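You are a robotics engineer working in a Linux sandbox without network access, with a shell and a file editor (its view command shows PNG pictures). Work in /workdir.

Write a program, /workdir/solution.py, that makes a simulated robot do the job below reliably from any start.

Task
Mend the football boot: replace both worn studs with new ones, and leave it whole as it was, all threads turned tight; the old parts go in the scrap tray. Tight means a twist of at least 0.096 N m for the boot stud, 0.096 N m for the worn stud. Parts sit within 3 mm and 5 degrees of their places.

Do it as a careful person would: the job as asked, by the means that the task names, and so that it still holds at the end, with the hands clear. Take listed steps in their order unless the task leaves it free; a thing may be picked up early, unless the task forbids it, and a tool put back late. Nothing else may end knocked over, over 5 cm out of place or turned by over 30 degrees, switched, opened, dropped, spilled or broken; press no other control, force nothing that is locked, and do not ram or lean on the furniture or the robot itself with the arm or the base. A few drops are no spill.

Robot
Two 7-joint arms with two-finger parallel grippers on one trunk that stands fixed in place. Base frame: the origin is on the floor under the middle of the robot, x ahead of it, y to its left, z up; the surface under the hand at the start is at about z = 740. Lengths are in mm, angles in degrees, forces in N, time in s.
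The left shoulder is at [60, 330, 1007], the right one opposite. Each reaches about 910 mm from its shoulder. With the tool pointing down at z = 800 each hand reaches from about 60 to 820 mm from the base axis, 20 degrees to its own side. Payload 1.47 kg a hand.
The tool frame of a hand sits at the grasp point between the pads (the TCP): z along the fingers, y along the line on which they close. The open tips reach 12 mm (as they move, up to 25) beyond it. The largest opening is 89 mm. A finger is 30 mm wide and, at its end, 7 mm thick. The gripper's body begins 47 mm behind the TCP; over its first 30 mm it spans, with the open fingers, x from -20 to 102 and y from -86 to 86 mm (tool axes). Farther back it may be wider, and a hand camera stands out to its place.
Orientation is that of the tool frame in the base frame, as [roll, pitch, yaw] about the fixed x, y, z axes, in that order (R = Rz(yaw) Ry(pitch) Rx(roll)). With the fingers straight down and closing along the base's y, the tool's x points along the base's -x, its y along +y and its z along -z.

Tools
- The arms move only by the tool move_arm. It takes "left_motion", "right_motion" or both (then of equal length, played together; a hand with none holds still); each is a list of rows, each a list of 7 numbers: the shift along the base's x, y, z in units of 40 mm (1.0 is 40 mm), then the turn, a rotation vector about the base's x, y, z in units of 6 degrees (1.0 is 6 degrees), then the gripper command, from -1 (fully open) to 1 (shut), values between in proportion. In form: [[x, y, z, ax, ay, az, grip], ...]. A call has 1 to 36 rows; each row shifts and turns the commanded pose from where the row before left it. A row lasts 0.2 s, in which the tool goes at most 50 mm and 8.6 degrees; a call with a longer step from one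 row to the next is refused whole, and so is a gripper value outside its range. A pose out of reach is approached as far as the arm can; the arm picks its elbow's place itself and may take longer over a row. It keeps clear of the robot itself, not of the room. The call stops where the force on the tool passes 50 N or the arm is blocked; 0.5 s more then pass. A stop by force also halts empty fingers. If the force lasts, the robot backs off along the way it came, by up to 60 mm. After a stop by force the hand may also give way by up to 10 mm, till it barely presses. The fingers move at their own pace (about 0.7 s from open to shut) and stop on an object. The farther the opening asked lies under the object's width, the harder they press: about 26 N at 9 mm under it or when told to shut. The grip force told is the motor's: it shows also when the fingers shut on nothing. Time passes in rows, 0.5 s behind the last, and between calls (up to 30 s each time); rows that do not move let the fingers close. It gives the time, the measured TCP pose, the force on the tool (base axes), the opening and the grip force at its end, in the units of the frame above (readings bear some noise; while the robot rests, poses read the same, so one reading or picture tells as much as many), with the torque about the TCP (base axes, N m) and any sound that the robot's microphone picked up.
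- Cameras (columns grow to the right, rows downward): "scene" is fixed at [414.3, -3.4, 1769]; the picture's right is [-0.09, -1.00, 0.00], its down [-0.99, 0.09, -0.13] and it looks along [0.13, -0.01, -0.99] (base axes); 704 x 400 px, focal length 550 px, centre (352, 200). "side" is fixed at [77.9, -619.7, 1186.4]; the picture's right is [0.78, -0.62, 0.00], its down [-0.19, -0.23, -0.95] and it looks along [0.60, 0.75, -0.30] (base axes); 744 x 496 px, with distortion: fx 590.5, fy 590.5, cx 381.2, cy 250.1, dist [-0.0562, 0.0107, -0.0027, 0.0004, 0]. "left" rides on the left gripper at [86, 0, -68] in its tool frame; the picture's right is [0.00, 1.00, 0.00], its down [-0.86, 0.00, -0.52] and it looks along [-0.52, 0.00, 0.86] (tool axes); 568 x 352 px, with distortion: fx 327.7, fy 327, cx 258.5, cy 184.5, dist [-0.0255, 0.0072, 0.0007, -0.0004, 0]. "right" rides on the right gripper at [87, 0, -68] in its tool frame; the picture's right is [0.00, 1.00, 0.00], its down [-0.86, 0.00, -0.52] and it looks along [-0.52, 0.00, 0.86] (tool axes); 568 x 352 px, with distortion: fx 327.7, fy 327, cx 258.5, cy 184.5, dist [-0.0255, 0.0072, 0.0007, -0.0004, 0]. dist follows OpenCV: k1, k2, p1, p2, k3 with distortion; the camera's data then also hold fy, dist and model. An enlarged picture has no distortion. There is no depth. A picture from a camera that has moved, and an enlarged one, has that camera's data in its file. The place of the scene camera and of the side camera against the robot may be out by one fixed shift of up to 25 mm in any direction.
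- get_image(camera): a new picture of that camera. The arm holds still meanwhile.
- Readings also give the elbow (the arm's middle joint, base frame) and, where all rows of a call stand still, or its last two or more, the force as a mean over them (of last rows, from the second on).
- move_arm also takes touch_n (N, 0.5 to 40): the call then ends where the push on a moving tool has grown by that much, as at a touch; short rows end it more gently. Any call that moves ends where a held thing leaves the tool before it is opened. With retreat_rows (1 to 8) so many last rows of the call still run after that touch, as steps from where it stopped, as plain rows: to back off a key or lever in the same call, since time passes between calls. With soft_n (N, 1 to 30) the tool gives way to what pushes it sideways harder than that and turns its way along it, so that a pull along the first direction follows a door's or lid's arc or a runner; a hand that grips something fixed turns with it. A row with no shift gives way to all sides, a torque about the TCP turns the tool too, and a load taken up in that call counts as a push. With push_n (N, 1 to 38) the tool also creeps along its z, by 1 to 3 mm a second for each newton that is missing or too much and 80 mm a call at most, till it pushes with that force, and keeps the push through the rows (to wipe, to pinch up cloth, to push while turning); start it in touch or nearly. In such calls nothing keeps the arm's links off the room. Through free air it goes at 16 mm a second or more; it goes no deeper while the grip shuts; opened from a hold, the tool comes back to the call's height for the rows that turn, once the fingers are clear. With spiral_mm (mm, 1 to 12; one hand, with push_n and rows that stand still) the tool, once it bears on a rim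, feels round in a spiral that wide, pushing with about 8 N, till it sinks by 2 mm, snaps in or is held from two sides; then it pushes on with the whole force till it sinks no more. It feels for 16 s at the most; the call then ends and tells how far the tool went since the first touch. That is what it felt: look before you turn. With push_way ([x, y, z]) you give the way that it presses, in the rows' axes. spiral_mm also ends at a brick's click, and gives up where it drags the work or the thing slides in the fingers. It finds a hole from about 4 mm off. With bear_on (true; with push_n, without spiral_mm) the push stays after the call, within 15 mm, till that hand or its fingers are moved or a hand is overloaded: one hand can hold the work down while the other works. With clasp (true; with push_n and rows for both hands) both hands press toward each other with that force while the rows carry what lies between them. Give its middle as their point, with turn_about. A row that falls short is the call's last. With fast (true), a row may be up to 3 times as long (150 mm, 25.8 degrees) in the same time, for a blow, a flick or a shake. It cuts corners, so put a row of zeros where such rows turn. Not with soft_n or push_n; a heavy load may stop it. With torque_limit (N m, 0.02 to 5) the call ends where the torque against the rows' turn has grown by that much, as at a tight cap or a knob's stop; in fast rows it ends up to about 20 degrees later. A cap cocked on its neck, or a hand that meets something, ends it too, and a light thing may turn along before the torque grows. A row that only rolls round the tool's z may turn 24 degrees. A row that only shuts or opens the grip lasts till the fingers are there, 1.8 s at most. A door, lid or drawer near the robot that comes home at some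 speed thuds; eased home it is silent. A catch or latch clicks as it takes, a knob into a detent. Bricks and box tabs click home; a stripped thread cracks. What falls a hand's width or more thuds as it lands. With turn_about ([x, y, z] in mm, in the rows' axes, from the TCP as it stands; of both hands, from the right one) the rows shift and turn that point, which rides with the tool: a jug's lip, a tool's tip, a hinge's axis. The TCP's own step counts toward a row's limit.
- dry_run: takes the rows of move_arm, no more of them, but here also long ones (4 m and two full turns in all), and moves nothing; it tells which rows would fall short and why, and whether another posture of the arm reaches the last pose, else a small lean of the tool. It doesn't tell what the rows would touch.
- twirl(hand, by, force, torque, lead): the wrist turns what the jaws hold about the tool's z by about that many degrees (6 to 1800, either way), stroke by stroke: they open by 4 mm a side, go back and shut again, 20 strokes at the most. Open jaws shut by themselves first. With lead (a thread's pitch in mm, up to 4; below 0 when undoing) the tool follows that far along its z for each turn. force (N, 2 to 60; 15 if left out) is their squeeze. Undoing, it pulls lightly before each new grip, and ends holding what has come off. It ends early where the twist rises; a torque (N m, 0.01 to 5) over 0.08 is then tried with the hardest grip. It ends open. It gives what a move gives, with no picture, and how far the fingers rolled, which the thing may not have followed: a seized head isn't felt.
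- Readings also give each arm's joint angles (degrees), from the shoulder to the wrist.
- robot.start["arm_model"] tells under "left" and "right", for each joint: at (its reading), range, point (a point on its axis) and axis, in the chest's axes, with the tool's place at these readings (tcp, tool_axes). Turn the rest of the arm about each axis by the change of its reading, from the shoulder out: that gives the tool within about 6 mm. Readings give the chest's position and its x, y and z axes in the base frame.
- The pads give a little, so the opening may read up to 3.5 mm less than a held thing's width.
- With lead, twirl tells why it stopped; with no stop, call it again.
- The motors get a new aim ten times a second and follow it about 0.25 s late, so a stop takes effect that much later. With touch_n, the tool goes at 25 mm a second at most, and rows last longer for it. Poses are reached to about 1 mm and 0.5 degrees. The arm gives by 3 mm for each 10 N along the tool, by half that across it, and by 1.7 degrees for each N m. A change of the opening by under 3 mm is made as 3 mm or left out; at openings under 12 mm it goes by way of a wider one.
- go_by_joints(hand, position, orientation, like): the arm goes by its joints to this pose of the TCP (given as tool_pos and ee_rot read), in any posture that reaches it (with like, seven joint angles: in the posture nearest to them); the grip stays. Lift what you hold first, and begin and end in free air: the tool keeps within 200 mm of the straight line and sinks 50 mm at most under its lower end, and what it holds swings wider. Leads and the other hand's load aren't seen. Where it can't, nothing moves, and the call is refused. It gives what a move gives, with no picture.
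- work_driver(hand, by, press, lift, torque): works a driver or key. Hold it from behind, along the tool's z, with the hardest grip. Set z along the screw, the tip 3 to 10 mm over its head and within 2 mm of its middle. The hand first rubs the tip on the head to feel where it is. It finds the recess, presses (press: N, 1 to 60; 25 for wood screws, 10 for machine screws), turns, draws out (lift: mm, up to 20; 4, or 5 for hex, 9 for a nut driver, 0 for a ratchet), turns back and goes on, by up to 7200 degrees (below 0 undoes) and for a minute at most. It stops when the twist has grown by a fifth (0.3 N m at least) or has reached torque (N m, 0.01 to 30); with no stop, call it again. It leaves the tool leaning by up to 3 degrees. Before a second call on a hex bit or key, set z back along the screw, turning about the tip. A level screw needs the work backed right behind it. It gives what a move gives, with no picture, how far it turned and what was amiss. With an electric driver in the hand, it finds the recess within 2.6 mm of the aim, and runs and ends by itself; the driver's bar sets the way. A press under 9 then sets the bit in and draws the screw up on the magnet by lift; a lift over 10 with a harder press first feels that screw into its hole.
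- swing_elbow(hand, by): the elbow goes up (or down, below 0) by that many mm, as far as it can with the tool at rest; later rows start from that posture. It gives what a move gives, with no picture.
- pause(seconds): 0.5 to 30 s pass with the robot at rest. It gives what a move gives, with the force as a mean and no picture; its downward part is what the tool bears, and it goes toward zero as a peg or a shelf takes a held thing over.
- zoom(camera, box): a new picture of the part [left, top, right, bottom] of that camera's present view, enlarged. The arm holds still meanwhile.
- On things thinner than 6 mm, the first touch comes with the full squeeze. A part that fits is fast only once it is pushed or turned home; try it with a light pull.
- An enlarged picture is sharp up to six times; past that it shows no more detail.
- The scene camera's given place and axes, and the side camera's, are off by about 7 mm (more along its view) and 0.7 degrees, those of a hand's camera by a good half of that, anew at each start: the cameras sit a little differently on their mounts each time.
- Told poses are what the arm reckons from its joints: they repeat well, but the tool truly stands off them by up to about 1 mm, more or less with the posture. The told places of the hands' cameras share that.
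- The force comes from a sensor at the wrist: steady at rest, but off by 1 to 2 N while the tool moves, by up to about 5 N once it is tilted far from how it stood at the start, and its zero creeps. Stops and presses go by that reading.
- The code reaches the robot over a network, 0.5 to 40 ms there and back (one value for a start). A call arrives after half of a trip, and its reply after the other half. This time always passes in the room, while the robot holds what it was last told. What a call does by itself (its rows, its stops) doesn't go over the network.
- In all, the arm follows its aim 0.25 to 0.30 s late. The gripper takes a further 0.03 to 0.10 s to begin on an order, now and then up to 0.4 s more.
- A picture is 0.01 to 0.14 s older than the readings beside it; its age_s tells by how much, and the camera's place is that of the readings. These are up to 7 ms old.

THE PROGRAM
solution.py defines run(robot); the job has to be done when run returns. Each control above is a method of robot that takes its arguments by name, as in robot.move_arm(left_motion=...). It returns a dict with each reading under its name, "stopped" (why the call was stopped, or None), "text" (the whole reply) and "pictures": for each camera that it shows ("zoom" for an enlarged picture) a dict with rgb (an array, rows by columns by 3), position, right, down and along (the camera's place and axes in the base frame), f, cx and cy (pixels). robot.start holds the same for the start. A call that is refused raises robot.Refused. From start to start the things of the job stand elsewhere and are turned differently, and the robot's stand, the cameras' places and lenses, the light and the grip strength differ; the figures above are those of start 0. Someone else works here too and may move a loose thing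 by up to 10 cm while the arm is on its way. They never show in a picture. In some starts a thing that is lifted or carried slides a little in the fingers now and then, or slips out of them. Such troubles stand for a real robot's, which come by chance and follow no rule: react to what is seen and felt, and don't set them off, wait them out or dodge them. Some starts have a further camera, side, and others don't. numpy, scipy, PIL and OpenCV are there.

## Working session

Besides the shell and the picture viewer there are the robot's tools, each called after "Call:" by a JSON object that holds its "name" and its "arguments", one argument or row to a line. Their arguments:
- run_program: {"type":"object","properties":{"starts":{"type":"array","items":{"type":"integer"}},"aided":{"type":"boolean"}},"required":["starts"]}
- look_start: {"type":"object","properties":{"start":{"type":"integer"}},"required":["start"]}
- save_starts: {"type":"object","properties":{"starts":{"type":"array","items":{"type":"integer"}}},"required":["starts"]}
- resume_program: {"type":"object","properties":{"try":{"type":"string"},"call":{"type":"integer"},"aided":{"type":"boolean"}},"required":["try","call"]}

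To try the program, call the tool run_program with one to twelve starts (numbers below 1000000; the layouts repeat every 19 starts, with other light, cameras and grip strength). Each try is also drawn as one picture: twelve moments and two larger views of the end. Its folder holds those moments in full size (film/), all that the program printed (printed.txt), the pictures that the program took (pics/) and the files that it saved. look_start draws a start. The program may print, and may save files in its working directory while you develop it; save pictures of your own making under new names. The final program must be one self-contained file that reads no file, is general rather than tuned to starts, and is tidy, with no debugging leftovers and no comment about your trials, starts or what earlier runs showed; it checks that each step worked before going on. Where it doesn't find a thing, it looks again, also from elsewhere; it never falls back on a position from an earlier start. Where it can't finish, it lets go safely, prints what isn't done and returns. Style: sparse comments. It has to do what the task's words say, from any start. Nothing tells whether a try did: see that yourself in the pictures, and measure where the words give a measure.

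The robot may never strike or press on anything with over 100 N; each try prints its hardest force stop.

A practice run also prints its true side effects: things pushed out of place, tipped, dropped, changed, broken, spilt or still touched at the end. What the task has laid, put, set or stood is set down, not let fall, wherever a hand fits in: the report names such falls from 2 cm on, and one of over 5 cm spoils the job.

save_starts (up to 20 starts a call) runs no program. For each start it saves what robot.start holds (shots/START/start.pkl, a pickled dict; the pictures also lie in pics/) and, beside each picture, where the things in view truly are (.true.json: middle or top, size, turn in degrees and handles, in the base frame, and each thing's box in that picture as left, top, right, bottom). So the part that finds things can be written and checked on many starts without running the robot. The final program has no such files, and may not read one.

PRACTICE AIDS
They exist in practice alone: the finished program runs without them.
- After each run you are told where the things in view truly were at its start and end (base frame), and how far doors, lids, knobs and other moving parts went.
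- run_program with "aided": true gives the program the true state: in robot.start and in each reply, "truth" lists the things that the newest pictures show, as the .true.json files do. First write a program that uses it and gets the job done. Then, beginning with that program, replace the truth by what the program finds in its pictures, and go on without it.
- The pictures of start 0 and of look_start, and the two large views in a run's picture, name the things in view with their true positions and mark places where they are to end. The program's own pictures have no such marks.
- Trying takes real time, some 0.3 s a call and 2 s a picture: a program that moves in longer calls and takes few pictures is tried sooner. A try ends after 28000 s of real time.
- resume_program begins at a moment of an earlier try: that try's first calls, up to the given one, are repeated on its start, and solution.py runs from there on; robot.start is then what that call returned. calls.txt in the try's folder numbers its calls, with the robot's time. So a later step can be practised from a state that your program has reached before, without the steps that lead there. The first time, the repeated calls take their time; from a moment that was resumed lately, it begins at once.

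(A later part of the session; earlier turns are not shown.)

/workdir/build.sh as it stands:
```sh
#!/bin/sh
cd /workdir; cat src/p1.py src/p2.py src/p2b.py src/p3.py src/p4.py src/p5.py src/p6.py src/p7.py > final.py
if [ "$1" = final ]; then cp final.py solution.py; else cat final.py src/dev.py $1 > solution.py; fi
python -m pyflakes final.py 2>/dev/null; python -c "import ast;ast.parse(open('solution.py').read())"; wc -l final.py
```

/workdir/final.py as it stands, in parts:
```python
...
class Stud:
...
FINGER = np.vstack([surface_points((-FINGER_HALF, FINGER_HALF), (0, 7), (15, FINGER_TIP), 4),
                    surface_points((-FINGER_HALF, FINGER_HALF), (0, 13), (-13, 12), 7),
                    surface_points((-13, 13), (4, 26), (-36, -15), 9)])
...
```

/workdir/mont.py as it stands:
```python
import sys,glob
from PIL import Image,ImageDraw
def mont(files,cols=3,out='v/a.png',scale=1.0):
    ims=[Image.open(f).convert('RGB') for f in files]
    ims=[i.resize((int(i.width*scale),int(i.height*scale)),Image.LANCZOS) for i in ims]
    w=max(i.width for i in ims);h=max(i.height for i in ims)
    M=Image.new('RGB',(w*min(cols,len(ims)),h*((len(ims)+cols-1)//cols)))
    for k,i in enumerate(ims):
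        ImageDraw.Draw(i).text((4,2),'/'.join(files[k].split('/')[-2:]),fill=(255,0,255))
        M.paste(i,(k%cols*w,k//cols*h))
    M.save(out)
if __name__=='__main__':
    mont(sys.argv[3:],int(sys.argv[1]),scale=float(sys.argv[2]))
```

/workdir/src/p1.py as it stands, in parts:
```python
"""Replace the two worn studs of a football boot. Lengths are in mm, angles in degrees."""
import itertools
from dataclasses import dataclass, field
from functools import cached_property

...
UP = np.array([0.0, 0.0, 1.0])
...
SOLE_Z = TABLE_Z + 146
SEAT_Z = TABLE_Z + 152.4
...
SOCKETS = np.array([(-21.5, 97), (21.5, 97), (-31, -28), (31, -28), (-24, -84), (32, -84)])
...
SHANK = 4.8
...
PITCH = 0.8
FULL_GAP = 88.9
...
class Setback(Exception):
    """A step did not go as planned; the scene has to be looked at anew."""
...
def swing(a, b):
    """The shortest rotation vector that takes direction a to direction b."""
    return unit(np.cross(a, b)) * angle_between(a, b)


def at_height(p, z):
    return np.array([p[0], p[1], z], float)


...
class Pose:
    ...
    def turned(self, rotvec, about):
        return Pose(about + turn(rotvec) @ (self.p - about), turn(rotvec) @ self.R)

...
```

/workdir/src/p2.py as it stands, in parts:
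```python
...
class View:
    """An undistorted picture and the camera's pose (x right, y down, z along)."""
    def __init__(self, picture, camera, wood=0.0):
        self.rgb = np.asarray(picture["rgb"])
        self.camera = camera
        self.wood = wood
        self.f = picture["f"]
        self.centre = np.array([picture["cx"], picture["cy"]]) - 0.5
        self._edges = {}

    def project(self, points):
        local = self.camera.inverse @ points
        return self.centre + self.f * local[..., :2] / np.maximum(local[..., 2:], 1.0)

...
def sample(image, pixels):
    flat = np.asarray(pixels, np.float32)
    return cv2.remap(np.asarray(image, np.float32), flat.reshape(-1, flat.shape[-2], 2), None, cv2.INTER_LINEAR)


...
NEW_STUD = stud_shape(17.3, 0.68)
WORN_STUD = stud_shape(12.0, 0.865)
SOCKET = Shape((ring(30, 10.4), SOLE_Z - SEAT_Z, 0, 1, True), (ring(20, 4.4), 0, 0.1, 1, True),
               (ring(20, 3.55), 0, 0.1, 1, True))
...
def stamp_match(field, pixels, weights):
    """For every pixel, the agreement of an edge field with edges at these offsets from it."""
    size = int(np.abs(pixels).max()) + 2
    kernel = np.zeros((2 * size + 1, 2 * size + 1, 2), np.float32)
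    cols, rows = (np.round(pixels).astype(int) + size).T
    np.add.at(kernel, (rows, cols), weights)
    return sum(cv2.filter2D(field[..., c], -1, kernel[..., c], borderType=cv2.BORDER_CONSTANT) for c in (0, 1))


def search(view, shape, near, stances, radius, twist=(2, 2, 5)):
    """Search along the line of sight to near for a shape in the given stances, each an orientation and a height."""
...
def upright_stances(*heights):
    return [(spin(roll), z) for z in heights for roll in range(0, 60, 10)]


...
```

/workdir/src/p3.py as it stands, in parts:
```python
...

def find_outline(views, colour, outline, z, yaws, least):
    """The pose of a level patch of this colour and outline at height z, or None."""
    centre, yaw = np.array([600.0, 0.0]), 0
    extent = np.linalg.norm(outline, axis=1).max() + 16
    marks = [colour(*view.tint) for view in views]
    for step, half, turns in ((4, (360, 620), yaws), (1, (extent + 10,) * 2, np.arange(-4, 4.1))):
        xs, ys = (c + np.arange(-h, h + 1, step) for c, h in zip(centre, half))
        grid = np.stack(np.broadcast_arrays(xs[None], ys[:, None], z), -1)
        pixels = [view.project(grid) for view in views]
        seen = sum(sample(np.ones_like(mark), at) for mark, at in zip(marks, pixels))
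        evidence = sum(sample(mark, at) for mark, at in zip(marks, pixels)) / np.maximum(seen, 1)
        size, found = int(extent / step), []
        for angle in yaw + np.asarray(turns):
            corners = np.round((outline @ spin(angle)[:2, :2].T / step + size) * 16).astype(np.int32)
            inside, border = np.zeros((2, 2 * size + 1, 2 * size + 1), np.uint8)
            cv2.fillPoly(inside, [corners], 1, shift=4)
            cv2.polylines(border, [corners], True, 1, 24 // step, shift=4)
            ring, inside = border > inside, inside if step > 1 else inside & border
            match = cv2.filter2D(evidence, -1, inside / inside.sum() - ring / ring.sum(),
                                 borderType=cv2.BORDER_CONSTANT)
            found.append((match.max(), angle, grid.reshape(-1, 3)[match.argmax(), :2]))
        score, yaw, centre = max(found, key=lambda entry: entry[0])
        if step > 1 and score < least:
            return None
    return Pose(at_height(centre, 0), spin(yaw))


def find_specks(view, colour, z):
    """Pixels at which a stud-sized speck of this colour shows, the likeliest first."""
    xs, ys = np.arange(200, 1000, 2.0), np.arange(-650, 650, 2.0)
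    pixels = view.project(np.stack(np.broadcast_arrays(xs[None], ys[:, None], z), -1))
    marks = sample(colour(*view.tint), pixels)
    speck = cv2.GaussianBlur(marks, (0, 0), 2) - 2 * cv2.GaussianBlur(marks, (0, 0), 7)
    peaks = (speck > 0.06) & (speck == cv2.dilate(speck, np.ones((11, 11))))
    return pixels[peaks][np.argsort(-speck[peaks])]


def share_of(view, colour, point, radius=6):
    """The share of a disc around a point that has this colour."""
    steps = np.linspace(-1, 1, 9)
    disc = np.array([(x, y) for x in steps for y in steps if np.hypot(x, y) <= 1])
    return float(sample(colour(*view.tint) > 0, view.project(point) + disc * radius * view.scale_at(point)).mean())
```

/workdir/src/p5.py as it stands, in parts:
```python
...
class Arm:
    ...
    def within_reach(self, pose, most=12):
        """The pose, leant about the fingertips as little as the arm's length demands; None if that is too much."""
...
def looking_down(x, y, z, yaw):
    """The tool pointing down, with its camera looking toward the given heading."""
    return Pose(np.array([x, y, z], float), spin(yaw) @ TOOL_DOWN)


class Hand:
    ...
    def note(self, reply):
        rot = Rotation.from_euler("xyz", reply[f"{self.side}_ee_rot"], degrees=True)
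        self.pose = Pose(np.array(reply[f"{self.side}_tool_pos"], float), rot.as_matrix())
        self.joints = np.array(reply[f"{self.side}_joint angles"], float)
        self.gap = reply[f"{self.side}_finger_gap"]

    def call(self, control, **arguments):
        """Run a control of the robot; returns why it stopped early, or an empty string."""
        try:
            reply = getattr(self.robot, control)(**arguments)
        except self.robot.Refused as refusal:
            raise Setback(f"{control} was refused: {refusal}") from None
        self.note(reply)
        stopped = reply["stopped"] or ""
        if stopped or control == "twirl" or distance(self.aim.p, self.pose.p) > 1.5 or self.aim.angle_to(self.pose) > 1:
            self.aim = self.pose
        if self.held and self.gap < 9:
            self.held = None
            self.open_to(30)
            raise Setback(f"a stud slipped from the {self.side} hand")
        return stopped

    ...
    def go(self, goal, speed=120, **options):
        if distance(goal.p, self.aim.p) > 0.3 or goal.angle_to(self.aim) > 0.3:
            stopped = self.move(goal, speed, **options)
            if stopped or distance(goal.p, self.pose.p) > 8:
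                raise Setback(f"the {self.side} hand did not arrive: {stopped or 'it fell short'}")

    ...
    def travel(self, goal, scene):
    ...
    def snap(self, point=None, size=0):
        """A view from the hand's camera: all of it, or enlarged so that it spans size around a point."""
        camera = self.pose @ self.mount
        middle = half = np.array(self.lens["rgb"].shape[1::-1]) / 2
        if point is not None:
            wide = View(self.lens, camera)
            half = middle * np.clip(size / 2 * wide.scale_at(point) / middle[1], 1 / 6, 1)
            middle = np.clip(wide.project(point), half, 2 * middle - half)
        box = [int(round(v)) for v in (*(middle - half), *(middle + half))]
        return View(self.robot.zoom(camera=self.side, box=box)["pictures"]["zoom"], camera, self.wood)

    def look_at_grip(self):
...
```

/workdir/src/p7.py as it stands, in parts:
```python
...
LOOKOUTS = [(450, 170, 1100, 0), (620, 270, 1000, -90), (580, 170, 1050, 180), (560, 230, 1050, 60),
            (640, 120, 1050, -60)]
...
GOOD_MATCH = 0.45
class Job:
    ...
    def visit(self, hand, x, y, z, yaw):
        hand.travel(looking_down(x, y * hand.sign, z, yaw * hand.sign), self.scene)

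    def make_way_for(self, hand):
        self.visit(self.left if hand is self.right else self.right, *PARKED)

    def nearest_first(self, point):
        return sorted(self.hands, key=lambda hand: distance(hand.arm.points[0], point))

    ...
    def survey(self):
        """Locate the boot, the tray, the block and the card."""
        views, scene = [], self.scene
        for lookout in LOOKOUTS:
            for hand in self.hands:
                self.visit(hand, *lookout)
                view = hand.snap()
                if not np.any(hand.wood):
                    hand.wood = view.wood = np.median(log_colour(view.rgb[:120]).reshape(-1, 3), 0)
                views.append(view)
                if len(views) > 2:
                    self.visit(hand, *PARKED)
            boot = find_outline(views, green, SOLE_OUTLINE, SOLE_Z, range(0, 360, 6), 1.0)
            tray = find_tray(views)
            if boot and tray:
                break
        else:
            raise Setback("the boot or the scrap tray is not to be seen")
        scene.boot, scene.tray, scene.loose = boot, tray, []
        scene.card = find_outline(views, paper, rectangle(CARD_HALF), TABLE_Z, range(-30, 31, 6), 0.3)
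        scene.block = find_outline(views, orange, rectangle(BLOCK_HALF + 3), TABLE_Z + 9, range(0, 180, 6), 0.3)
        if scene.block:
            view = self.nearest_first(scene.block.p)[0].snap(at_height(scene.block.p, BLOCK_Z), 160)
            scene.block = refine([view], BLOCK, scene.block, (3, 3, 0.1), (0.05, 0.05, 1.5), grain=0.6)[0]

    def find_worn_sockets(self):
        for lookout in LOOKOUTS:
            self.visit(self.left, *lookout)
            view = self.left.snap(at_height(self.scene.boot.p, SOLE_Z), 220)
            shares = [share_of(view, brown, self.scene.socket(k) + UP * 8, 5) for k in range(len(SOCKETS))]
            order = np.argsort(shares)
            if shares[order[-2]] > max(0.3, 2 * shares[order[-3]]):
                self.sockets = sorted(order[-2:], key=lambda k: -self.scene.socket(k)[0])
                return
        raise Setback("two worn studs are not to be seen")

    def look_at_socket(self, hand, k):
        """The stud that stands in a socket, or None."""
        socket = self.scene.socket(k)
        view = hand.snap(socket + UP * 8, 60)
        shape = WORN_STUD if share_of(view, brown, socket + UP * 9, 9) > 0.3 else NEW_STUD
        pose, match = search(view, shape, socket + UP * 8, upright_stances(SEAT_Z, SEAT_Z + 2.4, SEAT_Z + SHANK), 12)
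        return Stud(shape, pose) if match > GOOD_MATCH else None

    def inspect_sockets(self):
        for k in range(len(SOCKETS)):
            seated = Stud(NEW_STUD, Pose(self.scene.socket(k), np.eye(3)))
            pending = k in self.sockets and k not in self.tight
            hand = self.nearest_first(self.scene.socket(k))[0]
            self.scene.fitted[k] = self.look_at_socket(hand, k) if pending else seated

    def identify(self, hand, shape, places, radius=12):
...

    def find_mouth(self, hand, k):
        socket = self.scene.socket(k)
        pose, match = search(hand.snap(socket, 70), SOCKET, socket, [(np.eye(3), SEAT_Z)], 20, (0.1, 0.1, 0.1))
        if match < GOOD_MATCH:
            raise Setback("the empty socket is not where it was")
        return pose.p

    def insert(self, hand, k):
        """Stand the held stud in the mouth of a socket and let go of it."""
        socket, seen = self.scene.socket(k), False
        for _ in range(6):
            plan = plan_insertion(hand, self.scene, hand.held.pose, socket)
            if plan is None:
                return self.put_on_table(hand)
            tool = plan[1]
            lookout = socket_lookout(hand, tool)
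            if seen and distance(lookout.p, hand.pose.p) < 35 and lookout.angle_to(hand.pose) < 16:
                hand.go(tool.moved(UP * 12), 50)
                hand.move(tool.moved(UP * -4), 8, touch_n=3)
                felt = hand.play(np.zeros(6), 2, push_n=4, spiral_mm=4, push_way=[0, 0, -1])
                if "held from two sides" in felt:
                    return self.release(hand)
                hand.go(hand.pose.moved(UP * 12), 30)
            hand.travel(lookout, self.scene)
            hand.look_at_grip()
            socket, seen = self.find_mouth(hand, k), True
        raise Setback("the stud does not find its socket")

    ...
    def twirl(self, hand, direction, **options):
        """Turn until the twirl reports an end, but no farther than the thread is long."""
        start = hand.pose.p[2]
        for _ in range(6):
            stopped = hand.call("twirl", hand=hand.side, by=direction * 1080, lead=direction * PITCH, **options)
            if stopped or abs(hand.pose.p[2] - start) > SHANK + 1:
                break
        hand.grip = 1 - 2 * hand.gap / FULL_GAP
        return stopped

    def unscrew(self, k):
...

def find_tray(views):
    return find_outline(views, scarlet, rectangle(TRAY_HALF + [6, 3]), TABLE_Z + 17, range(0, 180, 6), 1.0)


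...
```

Call:
{"name": "run_program", "arguments": {
  "starts": [2,0]
}}

```text
start 2: the program ran to its end; ended at 68 s after 89 calls; force stops 0; side effects: none; picture: runs/012_start2/film.png
truly, at the start (base frame, mm): boot stud middle [572.0, -234.0, 764.0], turned 96.0 degrees; boot stud middle [629.0, 98.0, 899.0], turned -90.0 degrees; boot stud middle [577.0, -27.0, 899.0], turned -90.0 degrees; boot stud middle [688.0, -192.0, 749.0], turned 51.0 degrees; boot stud middle [584.0, -83.0, 899.0], turned -90.0 degrees; boot stud middle [640.0, -83.0, 899.0], turned -90.0 degrees; worn stud middle [586.0, 98.0, 896.0], turned -90.0 degrees; worn stud middle [639.0, -27.0, 896.0], turned -90.0 degrees; scrap tray top [634.0, 242.0, 744.0], turned -98.0 degrees; stud block middle [602.0, -231.0, 749.0], turned -84.0 degrees; football boot middle [608.0, 1.0, 816.0], turned -90.0 degrees
truly, at the end (base frame, mm): boot stud middle [572.0, -234.0, 764.0], turned 96.0 degrees; boot stud middle [629.0, 98.0, 899.0], turned -90.0 degrees; boot stud middle [577.0, -27.0, 899.0], turned -90.0 degrees; boot stud middle [688.0, -192.0, 749.0], turned 51.0 degrees; boot stud middle [584.0, -83.0, 899.0], turned -90.0 degrees; boot stud middle [640.0, -83.0, 899.0], turned -90.0 degrees; worn stud middle [586.0, 98.0, 896.0], turned -90.0 degrees; worn stud middle [639.0, -27.0, 896.0], turned -90.0 degrees; scrap tray top [634.0, 242.0, 744.0], turned -98.0 degrees; stud block middle [602.0, -231.0, 749.0], turned -84.0 degrees; scrap tray middle [634.0, 242.0, 752.0], turned -98.0 degrees; football boot middle [608.0, 1.0, 816.0], turned -90.0 degrees
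Setback: neither hand reaches the stud from above
Setback: neither hand reaches the stud from above
Setback: neither hand reaches the stud from above
Setback: neither hand reaches the stud from above
Setback: neither hand reaches the stud from above
Setback: neither hand reaches the stud from above
Setback: neither hand reaches the stud from above
Setback: neither hand reaches the stud from above
Setback: neither hand reaches the stud from above
Setback: neither hand reaches the stud from above
Setback: neither hand reaches the stud from above
Setback: neither hand reaches the stud from above
Not done: 2 worn studs to scrap, 2 new studs to fit.

start 0: the program ran to its end; ended at 262 s after 125 calls; force stops 0; side effects: none; picture: runs/012_start0/film.png
truly, at the start (base frame, mm): boot stud middle [647.0, -283.0, 749.0], turned -146.0 degrees; boot stud middle [629.0, 98.0, 899.0], turned -90.0 degrees; boot stud middle [577.0, -27.0, 899.0], turned -90.0 degrees; boot stud middle [638.0, -168.0, 748.0], turned -4.0 degrees; boot stud middle [584.0, -83.0, 899.0], turned -90.0 degrees; boot stud middle [640.0, -83.0, 899.0], turned -90.0 degrees; worn stud middle [586.0, 98.0, 896.0], turned -90.0 degrees; worn stud middle [639.0, -27.0, 896.0], turned -90.0 degrees; scrap tray top [635.0, 245.0, 744.0], turned -120.0 degrees; football boot middle [608.0, 1.0, 816.0], turned -90.0 degrees
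truly, at the end (base frame, mm): boot stud middle [647.0, -283.0, 749.0], turned -146.0 degrees; boot stud middle [629.0, 98.0, 899.0], turned -90.0 degrees; boot stud middle [577.0, -27.0, 899.0], turned -90.0 degrees; boot stud middle [638.0, -168.0, 748.0], turned -4.0 degrees; boot stud middle [584.0, -83.0, 899.0], turned -90.0 degrees; boot stud middle [640.0, -83.0, 899.0], turned -90.0 degrees; worn stud middle [659.0, 233.0, 753.0], turned -162.0 degrees; worn stud middle [639.0, -27.0, 896.0], turned -90.0 degrees; scrap tray top [635.0, 245.0, 744.0], turned -120.0 degrees; stud block middle [619.0, -227.0, 749.0], turned -94.0 degrees; scrap tray middle [635.0, 245.0, 752.0], turned -120.0 degrees; football boot middle [608.0, 1.0, 816.0], turned -90.0 degrees
Setback: neither hand reaches the stud from above
Setback: neither hand reaches the stud from above
Setback: neither hand reaches the stud from above
Setback: neither hand reaches the stud from above
Setback: neither hand reaches the stud from above
Setback: neither hand reaches the stud from above
Setback: neither hand reaches the stud from above
Setback: neither hand reaches the stud from above
Setback: neither hand reaches the stud from above
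Setback: neither hand reaches the stud from above
Setback: neither hand reaches the stud from above
Setback: neither hand reaches the stud from above
Not done: 1 worn studs to scrap, 2 new studs to fit.
```

```bash
cd /workdir && cut -c1-260 runs/012_start0/log.txt | head -110; echo; grep -v '^\S* \S*     ' runs/012_start2/log.txt | head -30
```

```text
[1 t1]     go_by l [450.6, 170.1, 1099.6] e [0.6, 0.1, -0.4] g 88.9 F [-0.3, -0.1, 0.1] q [23, -10, -1, 106, 0, 84, -158] [1, 0, -1, 0, 0, 0, 0]   
[3 t3]     go_by r [450.0, -170.0, 1099.9] e [0.0, 0.0, -0.1] g 88.9 F [-0.1, 0.0, 0.0] q [23, -11, 0, 106, 0, 84, -158] [1, 0, 0, 0, 0, 0, 0]   
[5 t3] = survey boot 603 -3 0 tray 637 240 151 block 616 -227 176 card 350 104 0
[5 t3] > calibrate left
[6 t5]     move_ l [450.1, 169.7, 1100.1] e [0.1, -0.3, 0.1] g 88.9 F [-0.2, 0.0, 0.4] q [23, -11, -1, 106, 0, 84, -158]    
[7 t6]     move_ l [450.1, 169.7, 1100.1] e [0.0, 0.0, 0.0] g 88.9 F [-0.1, 0.1, 0.4] q [23, -11, -1, 106, 0, 84, -158]    
[8 t9]     go_by l [421.6, 172.5, 1089.1] e [-0.2, 0.2, -0.1] g 88.9 F [0.1, -0.1, 0.4] q [23, -16, 1, 113, 0, 83, -22] [-1, 0, 1, 0, 0, 0, 0]   
[9 t13]     go_by l [384.7, 180.3, 976.6] e [-0.3, 0.3, 0.6] g 88.9 F [0.2, -0.1, 0.3] q [24, -22, 1, 137, 0, 65, 115] [-1, 0, 1, 0, 0, 0, 0]   
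[10 t15]     move_ l [384.8, 180.2, 829.9] e [-0.2, 0.2, -0.1] g 88.9 F [-0.2, -0.1, 0.5] q [22, -7, 2, 150, 0, 37, 115]    
[11 t15]   mount [ 84.1  -1.8 -67.7] q 0.66
[12 t16]     move_ l [384.8, 180.2, 830.1] e [-0.2, 0.2, 0.1] g 29.6 F [-0.2, -0.4, 0.1] q [22, -7, 2, 150, 0, 37, 115]    
[12 t16] > calibrate right
[13 t17]     move_ r [450.0, -170.0, 1099.9] e [0.0, 0.0, -0.1] g 88.9 F [0.0, 0.1, 0.1] q [23, -11, 0, 107, 0, 84, -158]    
[14 t24]     go_by r [384.7, -179.9, 975.5] e [-0.3, 0.1, -0.5] g 88.9 F [0.1, 0.1, 0.1] q [25, -22, 0, 137, 0, 65, 115] [1, 0, 0, 0, 0, 0, 0]   
[15 t27]     move_ r [384.7, -180.5, 829.9] e [-0.3, -0.5, -0.1] g 88.9 F [-0.1, 0.0, 0.3] q [24, -7, 1, 150, 0, 37, 115]    
[16 t27]   mount [ 85.6   1.3 -71.7] q 0.66
[17 t28]     move_ r [384.8, -179.5, 829.8] e [-0.2, 0.5, -0.2] g 29.6 F [0.0, 0.0, 0.2] q [24, -7, 1, 150, 0, 37, 115]    
[18 t30]     move_ l [384.2, 179.9, 976.5] e [-0.3, 0.2, 0.5] g 29.6 F [-0.5, -0.5, 0.6] q [24, -22, 1, 137, 0, 65, 115]    
[19 t36]     go_by l [449.5, 170.5, 1099.8] e [-0.5, 0.5, -0.2] g 29.6 F [-0.2, -0.1, 0.0] q [25, -11, -2, 107, 0, 84, -157] [3, 0, -2, 0, 0, 0, 1]   
[21 t38]     move_ r [384.4, -180.0, 976.5] e [-0.7, -0.8, 0.5] g 29.6 F [0.0, 0.1, 0.1] q [25, -22, 0, 137, 0, 65, 115]    
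[22 t44]     go_by r [449.7, -169.7, 1099.8] e [-0.3, 0.3, -0.2] g 29.6 F [-0.1, 0.1, 0.2] q [27, -11, -4, 107, -1, 84, -157] [4, 0, -4, 0, -1, 0, 1]   
[24 t44] = survey boot 607 1 0 tray 641 240 152 block 622 -226 176 card 353 -236 0
[28 t44] = survey boot 607 1 0 tray 640 241 152 block 622 -226 176 card 353 -236 0
[29 t44]   search o001_worn (586.6 96.8 892.2|tilt 0.6 hd 64 x -2) m 0.69 near [585.5, 98.0, 900.4]
[30 t44]   search o002_worn (641.4 -25.5 892.3|tilt 0.6 hd 26 x 1) m 0.82 near [638.0, -27.0, 900.4]
[30 t44] > next_step
[30 t44] > unscrew 0
[31 t48]     move_ r [449.6, -169.7, 1099.7] e [-0.1, 0.0, -0.1] g 29.6 F [-0.1, 0.2, 0.3] q [27, -11, -4, 107, -1, 84, -157]    
[32 t50]     go_by r [470.4, -289.2, 1090.0] e [0.4, 0.8, 0.0] g 29.6 F [-0.1, 0.1, 0.3] q [6, -13, 0, 110, 0, 83, -155] [0, 0, 0, 0, 0, 0, 0]   
[33 t51]     move_ l [449.6, 170.3, 1099.7] e [-0.4, 0.3, -0.3] g 29.6 F [-0.2, 0.0, 0.7] q [25, -11, -2, 107, 0, 84, -157]    
[34 t51]     move_ l [449.6, 170.3, 1099.7] e [0.0, 0.0, 0.0] g 29.6 F [0.2, -0.2, 0.6] q [25, -11, -2, 107, 0, 84, -157]    
[35 t53]     go_by l [586.7, 97.1, 954.3] e [0.1, 0.3, -0.1] g 29.6 F [0.2, -0.5, 0.2] q [25, 21, -2, 92, 0, 67, -128] [1, 0, -2, 0, 0, 0, 0]   
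[36 t53]   search o003_worn (586.2 97.8 892.4|tilt 0.6 hd -175 x -0) m 0.87 near [585.5, 98.0, 900.4]
[37 t54]     move_ l [586.6, 97.2, 954.1] e [-0.0, 0.4, -0.3] g 29.6 F [0.2, -0.1, 0.1] q [25, 21, -2, 92, 0, 67, -128]    
[38 t55]     move_ l [586.2, 97.9, 941.3] e [-0.0, 0.1, -0.3] g 29.6 F [0.4, -0.1, 0.6] q [25, 21, -2, 94, 1, 65, -127]    
[39 t57]     move_ l [586.1, 98.1, 919.6] e [-0.1, 0.3, 0.0] g 29.6 F [0.1, 0.1, 0.4] q [25, 22, -2, 96, 1, 62, -127]  {'touch_n': 6}  
[40 t128]     twirl l [585.5, 97.9, 922.8] e [-0.7, 0.1, 3.2] g 26.0 F [0.2, 0.0, 0.7] q [44, 24, -24, 96, 11, 63, 175]  {'by': -1080, 'lead': -0.8}  fingers rolled: -1031.0 / strokes: 7
[41 t198]     twirl l [585.5, 98.2, 924.9] e [0.0, 0.3, 2.1] g 26.0 F [0.0, 0.3, 0.3] q [36, 22, -15, 96, 6, 62, 158]  {'by': -1080, 'lead': -0.8}  fingers rolled: -880.0 / strokes: 6
[42 t215]     twirl l [586.1, 98.0, 930.2] e [0.6, -0.2, 5.3] g 16.9 F [-0.1, 0.3, 0.0] q [36, 22, -14, 95, 6, 63, 158]  {'by': -1080, 'lead': -0.8} it has come off its thread and is still held fingers rolled: -180.0 / strokes: 2
[43 t216]     move_ l [586.1, 98.0, 930.0] e [0.0, 0.0, -0.2] g 16.9 F [0.2, 0.0, 0.0] q [36, 22, -14, 95, 6, 63, 158]    
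[44 t217]     move_ l [586.1, 97.8, 940.0] e [0.0, -0.2, 0.0] g 16.9 F [0.1, 0.0, -0.3] q [36, 22, -14, 94, 6, 65, 158]  {'touch_n': 14}  
[45 t218]     move_ l [585.8, 97.9, 965.1] e [-0.1, 0.1, 0.1] g 16.9 F [0.0, 0.0, -0.2] q [36, 21, -14, 91, 5, 68, 159]    
[46 t218]   grip o004_grip (0.1 -0.0 27.0|tilt 179.6 hd 25 x -150) -> (-1.4 0.3 30.4|tilt 177.9 hd -16 x -151) m 0.71
[46 t218] > scrap left
[47 t220]     go_by l [627.2, 160.9, 978.0] e [0.2, -0.2, 0.1] g 16.9 F [0.0, -0.1, 0.8] q [16, 23, 0, 84, 0, 72, 153] [0, 0, 0, 0, 0, 0, 0]   
[48 t221]     go_by l [657.1, 231.1, 888.6] e [-0.6, -0.4, -0.7] g 16.9 F [0.1, 0.7, -0.1] q [11, 30, -2, 89, 1, 61, 147] [2, 0, -2, 0, 1, 0, -1]   
[49 t221] > set_down left
[50 t222]     move_ l [657.6, 231.4, 889.3] e [0.5, 0.3, 0.7] g 16.9 F [-0.3, 0.2, 0.5] q [11, 30, -2, 89, 1, 61, 147]    
[51 t223]     go_by l [658.0, 231.8, 829.4] e [-0.1, 0.2, -0.6] g 16.9 F [-0.5, 0.0, -0.2] q [9, 34, 0, 92, 0, 53, 148] [0, 0, 0, 0, 0, 0, 0]   
[52 t224]     move_ l [658.5, 231.9, 809.6] e [0.3, 0.3, 0.3] g 16.9 F [0.8, 0.3, 0.6] q [10, 36, 0, 93, 0, 50, 148]    
[53 t224]   grip o005_grip (-1.4 0.3 30.4|tilt 177.9 hd -16 x -151) -> (-0.2 0.2 29.4|tilt 179.3 hd -40 x -151) m 0.68
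[54 t226]     move_ l [658.7, 231.4, 789.3] e [0.3, -0.3, 0.0] g 16.9 F [0.3, 0.1, 0.1] q [10, 38, 0, 94, 0, 48, 148]  {'touch_n': 6}  
[55 t228]     move_ l [658.8, 231.4, 777.2] e [0.4, -0.3, 5.9] g 16.9 F [0.6, 0.4, 0.7] q [10, 39, 0, 94, 0, 47, 148]  {'touch_n': 4} stopped in row 8 (left hand): the force on the tool changed by as much as was asked; the commanded pose now lies on the row's 
[56 t229]     move_ l [658.7, 231.4, 777.1] e [-0.1, 0.0, -0.1] g 29.9 F [0.3, 0.3, 0.3] q [10, 39, 0, 94, 0, 47, 148]    
[57 t230]     move_ l [658.5, 231.8, 807.2] e [-0.2, 0.4, 0.1] g 29.9 F [0.2, 0.3, 0.3] q [10, 36, -1, 93, 0, 50, 148]    
[58 t231]     move_ l [657.8, 232.0, 830.1] e [-0.5, 0.3, 0.1] g 29.9 F [0.1, 0.4, 0.5] q [10, 34, -1, 93, 0, 53, 148]    
[59 t238]     go_by l [450.4, 169.7, 1099.8] e [0.4, -0.3, -0.2] g 29.9 F [0.0, 0.4, 0.4] q [23, -11, 0, 107, 0, 84, -158] [0, 0, 0, 0, 0, 0, 0]   
[61 t239]     move_ r [470.5, -289.3, 1090.0] e [0.1, -0.1, 0.0] g 29.6 F [0.1, -0.3, 0.5] q [6, -13, 0, 110, 0, 83, -155]    
[62 t241]     go_by r [450.2, -171.1, 1099.7] e [0.2, -1.1, -0.3] g 29.6 F [0.2, 0.0, 0.5] q [21, -11, 1, 107, 0, 84, -158] [-1, 0, 1, 0, 0, 0, 0]   
[64 t241] = survey boot 607 1 0 tray 641 240 152 block 621 -226 176 card 354 -152 0
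[65 t241]   search o006_new (578.5 97.1 892.5|tilt 5.9 hd 111 x 44) m 0.38 near [585.5, 98.0, 900.4]
[66 t241]   search o007_worn (641.1 -26.3 892.2|tilt 1.0 hd 48 x 0) m 0.83 near [638.0, -27.0, 900.4]
[66 t241] > next_step
[66 t241] > unscrew 3
[66 t241] ! SETBACK in unscrew neither hand reaches the stud from above
[66 t241] ! SETBACK in next_step neither hand reaches the stud from above
[69 t241] = survey boot 607 1 0 tray 641 240 152 block 621 -226 176 card 353 -251 0
[70 t241]   search o008_new (578.7 97.5 892.5|tilt 0.9 hd -177 x 45) m 0.41 near [585.5, 98.0, 900.4]
[71 t241]   search o009_worn (641.1 -26.3 892.2|tilt 1.1 hd 54 x 0) m 0.82 near [638.0, -27.0, 900.4]
[71 t241] > next_step
[71 t241] > unscrew 3
[71 t241] ! SETBACK in unscrew neither hand reaches the stud from above
[71 t241] ! SETBACK in next_step neither hand reaches the stud from above
[74 t241] = survey boot 607 1 0 tray 641 240 152 block 621 -226 176 card 353 -251 0
[75 t241]   search o010_new (578.3 97.3 892.5|tilt 1.1 hd 52 x 43) m 0.35 near [585.5, 98.0, 900.4]
[76 t241]   search o011_worn (641.1 -26.3 892.2|tilt 0.9 hd 45 x 1) m 0.83 near [638.0, -27.0, 900.4]
[76 t241] > next_step
[76 t241] > unscrew 3
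[76 t241] ! SETBACK in unscrew neither hand reaches the stud from above
[76 t241] ! SETBACK in next_step neither hand reaches the stud from above
[79 t241] = survey boot 607 1 0 tray 641 240 152 block 621 -226 176 card 353 -251 0
[80 t241]   search o012_new (578.6 97.2 892.4|tilt 5.2 hd 116 x 44) m 0.39 near [585.5, 98.0, 900.4]
[81 t241]   search o013_worn (641.1 -26.3 892.3|tilt 1.0 hd 56 x 0) m 0.83 near [638.0, -27.0, 900.4]
[81 t241] > next_step
[81 t241] > unscrew 3
[81 t241] ! SETBACK in unscrew neither hand reaches the stud from above
[81 t241] ! SETBACK in next_step neither hand reaches the stud from above
[84 t241] = survey boot 607 1 0 tray 641 240 152 block 621 -226 176 card 353 -251 0
[85 t241]   search o014_new (578.5 97.2 892.4|tilt 4.9 hd 120 x 42) m 0.39 near [585.5, 98.0, 900.4]
[86 t241]   search o015_worn (641.1 -26.3 892.2|tilt 0.9 hd 46 x 1) m 0.83 near [638.0, -27.0, 900.4]
[86 t241] > next_step
[86 t241] > unscrew 3
[86 t241] ! SETBACK in unscrew neither hand reaches the stud from above
[86 t241] ! SETBACK in next_step neither hand reaches the stud from above
[89 t241] = survey boot 607 1 0 tray 641 240 152 block 621 -226 176 card 353 -251 0
[90 t241]   search o016_new (574.8 98.5 897.3|tilt 1.3 hd 81 x 44) m 0.35 near [585.5, 98.0, 900.4]
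[91 t241]   search o017_worn (641.2 -26.2 892.2|tilt 0.5 hd 47 x 0) m 0.83 near [638.0, -27.0, 900.4]
[91 t241] > next_step
[91 t241] > unscrew 3
[91 t241] ! SETBACK in unscrew neither hand reaches the stud from above
[91 t241] ! SETBACK in next_step neither hand reaches the stud from above
[94 t241] = survey boot 607 1 0 tray 641 240 152 block 621 -226 176 card 353 -251 0
[95 t241]   search o018_new (578.4 97.2 892.4|tilt 5.2 hd 114 x 42) m 0.40 near [585.5, 98.0, 900.4]
[96 t241]   search o019_worn (641.1 -26.3 892.2|tilt 0.9 hd 47 x 1) m 0.83 near [638.0, -27.0, 900.4]
[96 t241] > next_step
[96 t241] > unscrew 3
[96 t241] ! SETBACK in unscrew neither hand reaches the stud from above
[96 t241] ! SETBACK in next_step neither hand reaches the stud from above
[99 t241] = survey boot 607 1 0 tray 641 240 152 block 621 -226 176 card 353 -251 0
[100 t241]   search o020_new (574.8 98.2 897.2|tilt 5.8 hd 110 x 47) m 0.36 near [585.5, 98.0, 900.4]

[5 t4] = survey boot 603 2 -1 tray 638 239 173 block 597 -225 5 card 351 292 0
[5 t4] > calibrate left
[11 t16]   mount [ 88.8  -2.6 -68.6] q 0.66
[12 t17] > calibrate right
[16 t25]   mount [ 85.6  -4.2 -71.2] q 0.66
[24 t41] = survey boot 605 -2 0 tray 639 238 -4 block 600 -230 6 card 349 195 0
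[28 t41] = survey boot 605 -1 0 tray 639 238 -4 block 599 -230 6 card 349 199 0
[29 t41]   search o001_worn (586.6 95.6 892.5|tilt 0.5 hd 88 x -1) m 0.78 near [583.5, 96.0, 900.4]
[30 t41]   search o002_worn (636.3 -27.8 892.1|tilt 2.6 hd 31 x -0) m 0.71 near [636.0, -29.0, 900.4]
[30 t41] > next_step
[30 t41] > unscrew 0
[30 t41] ! SETBACK in unscrew neither hand reaches the stud from above
[30 t41] ! SETBACK in next_step neither hand reaches the stud from above
[33 t41] = survey boot 605 -1 0 tray 639 238 -4 block 599 -230 6 card 349 203 0
[34 t41]   search o003_worn (586.7 95.7 892.5|tilt 0.5 hd 122 x -1) m 0.78 near [583.5, 96.0, 900.4]
[35 t41]   search o004_worn (636.5 -27.7 892.0|tilt 2.3 hd 40 x -0) m 0.72 near [636.0, -29.0, 900.4]
[35 t41] > next_step
[35 t41] > unscrew 0
[35 t41] ! SETBACK in unscrew neither hand reaches the stud from above
[35 t41] ! SETBACK in next_step neither hand reaches the stud from above
[38 t41] = survey boot 605 -1 0 tray 639 238 -4 block 599 -230 6 card 349 199 0
[39 t41]   search o005_worn (584.7 96.2 894.8|tilt 0.4 hd 72 x -0) m 0.77 near [583.5, 96.0, 900.4]
[40 t41]   search o006_worn (636.4 -27.8 892.1|tilt 2.3 hd 37 x 0) m 0.71 near [636.0, -29.0, 900.4]
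[40 t41] > next_step
[40 t41] > unscrew 0
[40 t41] ! SETBACK in unscrew neither hand reaches the stud from above
[40 t41] ! SETBACK in next_step neither hand reaches the stud from above
[43 t41] = survey boot 605 -1 0 tray 639 238 -4 block 600 -230 6 card 349 195 0
[44 t41]   search o007_worn (584.7 96.2 894.8|tilt 0.4 hd 48 x -0) m 0.78 near [583.5, 96.0, 900.4]
[45 t41]   search o008_worn (636.4 -27.8 892.1|tilt 2.4 hd 35 x -0) m 0.72 near [636.0, -29.0, 900.4]
```

View /workdir/runs/012_start0/film.png

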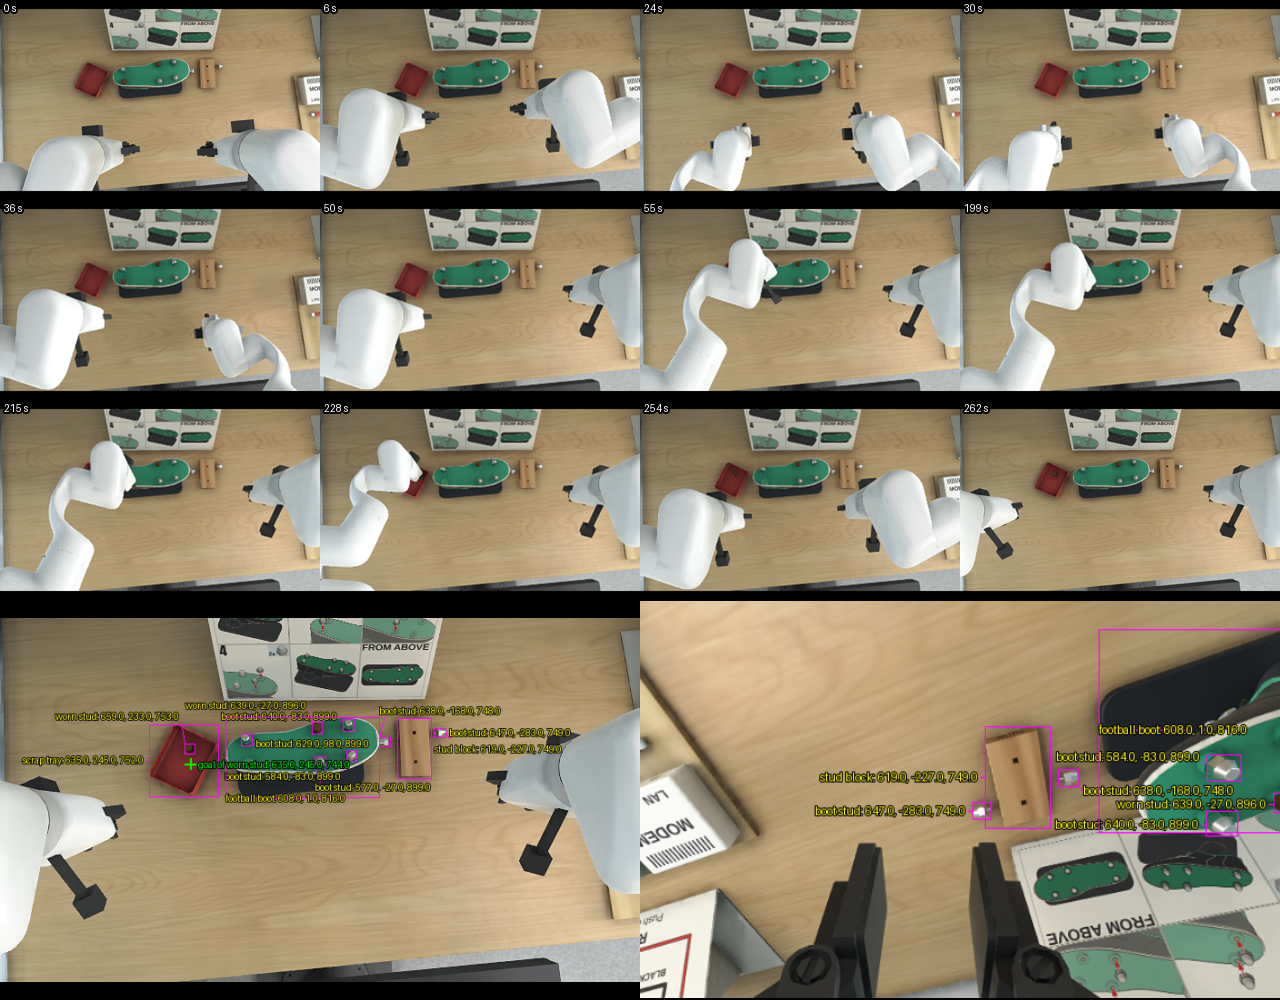

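```bash
cd /workdir && ls runs/012_start0/pics | head -12; d=runs/012_start0; python mont.py 3 0.75 $(ls $d/pics/*.png | sed -n '5,8p') $d/o006_new.jpg $d/o004_grip.jpg; grep -n card t[1-6].py | head
```

```text
000_left.json
000_left.png
000_right.json
000_right.png
000_scene.json
000_scene.png
000_side.json
000_side.png
002_zoom.json
002_zoom.png
004_zoom.json
004_zoom.png
t6.py:10:       'card':(find_outline(V,paper,rectangle(CARD_HALF),TABLE_Z,range(-30,31,6),.3),rectangle(CARD_HALF),TABLE_Z,90)}
```

View /workdir/v/a.png

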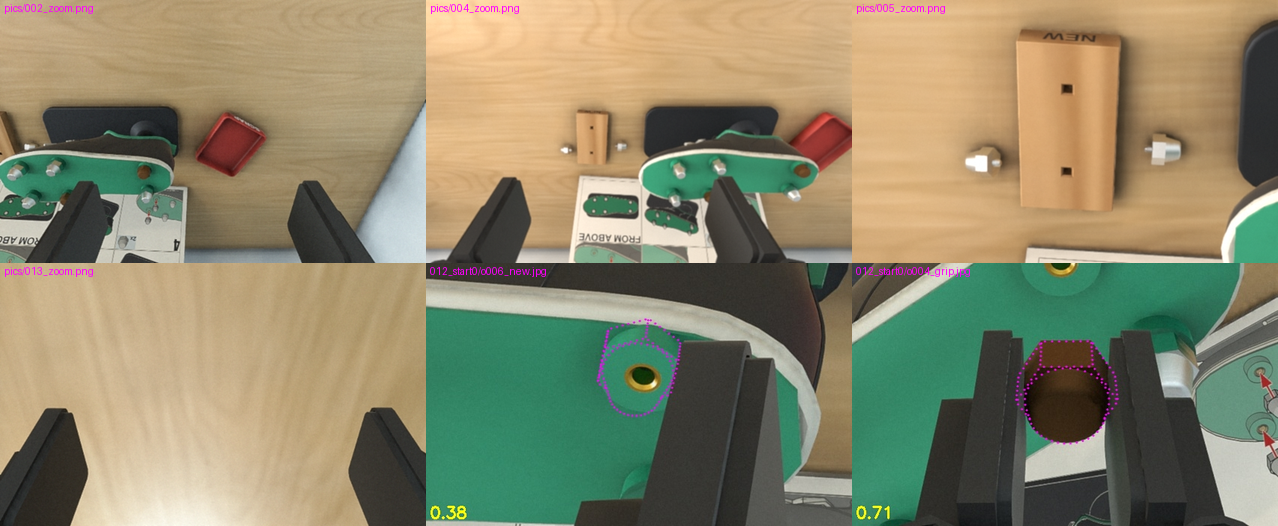

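```bash
cd /workdir && python - <<'E'
def sub(f,*pairs):
    p=open(f).read()
    for a,b in pairs:
        assert p.count(a)==1,(f,a,p.count(a))
        p=p.replace(a,b)
    open(f,'w').write(p)
open('sub.py','w').write('''def sub(f,*pairs):
    f='/workdir/src/'+f+'.py'; p=open(f).read()
    for a,b in pairs:
        assert p.count(a)==1,(f,a,p.count(a))
        p=p.replace(a,b)
    open(f,'w').write(p)
''')
sub('src/p2.py',('''        self._edges = {}

''','''        self.clear = np.ones(self.rgb.shape[:2], np.uint8)
        self._edges = {}

    def hide(self, points):
        """Mark the part of the picture that a convex thing covers."""
        cv2.fillConvexPoly(self.clear, cv2.convexHull(self.project(points).astype(np.int32)), 0)

'''))
sub('src/p3.py',('def find_outline(views, colour, outline, z, yaws, least):','def find_outline(views, colour, outline, z, yaws, least, beyond=0):'),
('''"""The pose of a level patch of this colour and outline at height z, or None."""''','''"""The pose of a level patch of this colour and outline at height z, its x beyond a limit; or None."""'''),
('marks = [colour(*view.tint) for view in views]','marks = [colour(*view.tint) * view.clear for view in views]'),
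('seen = sum(sample(np.ones_like(mark), at) for mark, at in zip(marks, pixels))','seen = sum(sample(view.clear, at) for view, at in zip(views, pixels))'),
('''borderType=cv2.BORDER_CONSTANT)
            found''','''borderType=cv2.BORDER_CONSTANT) * (xs > beyond)
            found'''),
('marks = sample(colour(*view.tint), pixels)','marks = sample(colour(*view.tint) * view.clear, pixels)'))
sub('src/p5.py',('''        return View(self.robot.zoom(camera=self.side, box=box)["pictures"]["zoom"], camera, self.wood)
''','''        view = View(self.robot.zoom(camera=self.side, box=box)["pictures"]["zoom"], camera, self.wood)
        for side in (-1, 1):
            view.hide(self.pose @ ((FINGER + [0, self.gap / 2, 0]) * [1, side, 1]))
        return view
'''),
('''        self.note(reply)
        stopped''','''        self.note(reply)
        stopped'''),
('''        self.gap = reply[f"{self.side}_finger_gap"]
''','''        self.gap = reply[f"{self.side}_finger_gap"]
        self.rolled = reply.get("fingers rolled", 0)
'''))
sub('src/p7.py',
('range(-30, 31, 6), 0.3)','range(-30, 31, 6), 0.3,\n                                  beyond=boot.p[0])'),
('''        for lookout in LOOKOUTS:
            self.visit(self.left, *lookout)
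            view = self.left.snap(at_height(self.scene.boot.p, SOLE_Z), 220)
''','''        for hand in self.views_of_sole():
            view = hand.snap(at_height(self.scene.boot.p, SOLE_Z), 220)
'''),
('''    def find_worn_sockets(self):
''','''    def views_of_sole(self):
        """Bring one hand after the other to places from which the whole sole is seen."""
        x, y, _ = self.scene.boot.p
        for (back, aside, yaw), hand in itertools.product(((35, 70, 0), (30, 130, -35)), self.hands):
            self.make_way_for(hand)
            hand.travel(hand.arm.within_reach(looking_down(x - back, y + aside * hand.sign, SOLE_Z + 170,
                                                           yaw * hand.sign), 25), self.scene)
            yield hand

    def find_worn_sockets(self):
'''),
('''        """The stud that stands in a socket, or None."""
        socket = self.scene.socket(k)
        view = hand.snap(socket + UP * 8, 60)
        shape = WORN_STUD if share_of(view, brown, socket + UP * 9, 9) > 0.3 else NEW_STUD
        pose, match = search(view, shape, socket + UP * 8, upright_stances(SEAT_Z, SEAT_Z + 2.4, SEAT_Z + SHANK), 12)
        return Stud(shape, pose) if match > GOOD_MATCH else None

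    def inspect_sockets(self):
        for k in range(len(SOCKETS)):
            seated = Stud(NEW_STUD, Pose(self.scene.socket(k), np.eye(3)))
            pending = k in self.sockets and k not in self.tight
            hand = self.nearest_first(self.scene.socket(k))[0]
            self.scene.fitted[k] = self.look_at_socket(hand, k) if pending else seated
''','''        """The stud that stands in a socket, or None if it is empty."""
        socket = self.scene.socket(k)
        view = hand.snap(socket + UP * 8, 60)
        shape = WORN_STUD if share_of(view, brown, socket + UP * 9, 9) > 0.3 else NEW_STUD
        pose, match = search(view, shape, socket + UP * 8, upright_stances(SEAT_Z, SEAT_Z + 2.4, SEAT_Z + SHANK), 12)
        _, emptiness = find_mouth(view, socket)
        if max(match, emptiness) < GOOD_MATCH:
            raise Setback("a socket is not where it was")
        return Stud(shape, pose) if match > emptiness else None

    def inspect_sockets(self):
        fitted = {k: Stud(NEW_STUD, Pose(self.scene.socket(k), np.eye(3))) for k in range(len(SOCKETS))}
        self.scene.fitted = fitted
        for hand in self.views_of_sole():
            with suppress(Setback):
                return fitted.update({k: self.look_at_socket(hand, k) for k in self.sockets if k not in self.tight})
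        raise Setback("the sockets are not to be seen")
'''),
('''    def find_mouth(self, hand, k):
        socket = self.scene.socket(k)
        pose, match = search(hand.snap(socket, 70), SOCKET, socket, [(np.eye(3), SEAT_Z)], 20, (0.1, 0.1, 0.1))
        if match < GOOD_MATCH:
            raise Setback("the empty socket is not where it was")
        return pose.p

''',''),
('''            socket, seen = self.find_mouth(hand, k), True
''','''            (socket, match), seen = find_mouth(hand.snap(socket, 70), socket), True
            if match < GOOD_MATCH:
                raise Setback("the empty socket is not where it was")
'''),
('''def find_tray(views):''','''def find_mouth(view, near):
    pose, match = search(view, SOCKET, near, [(np.eye(3), SEAT_Z)], 16, (0.1, 0.1, 0.1))
    return pose.p, match


def find_tray(views):'''),
('''        start = hand.pose.p[2]
        for _ in range(6):
            stopped = hand.call("twirl", hand=hand.side, by=direction * 1080, lead=direction * PITCH, **options)
            if stopped or abs(hand.pose.p[2] - start) > SHANK + 1:
                break
        hand.grip = 1 - 2 * hand.gap / FULL_GAP
        return stopped
''','''        start, advance = hand.aim, 0
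        for _ in range(8):
            stopped = hand.call("twirl", hand=hand.side, by=direction * 1080, lead=direction * PITCH, **options)
            hand.grip = 1 - 2 * hand.gap / FULL_GAP
            advance += hand.rolled / 360 * PITCH
            if stopped or abs(advance) > SHANK + 1:
                break
            centred = hand.pose.turned(swing(hand.pose.axis, start.axis), hand.pose.p)
            hand.go(Pose(start.p - UP * advance, centred.R), 20)
        return stopped
'''))
sub('src/p1.py',('import itertools\n','import itertools\nfrom contextlib import suppress\n'))
E
./build.sh
```

```text
1312 final.py
```

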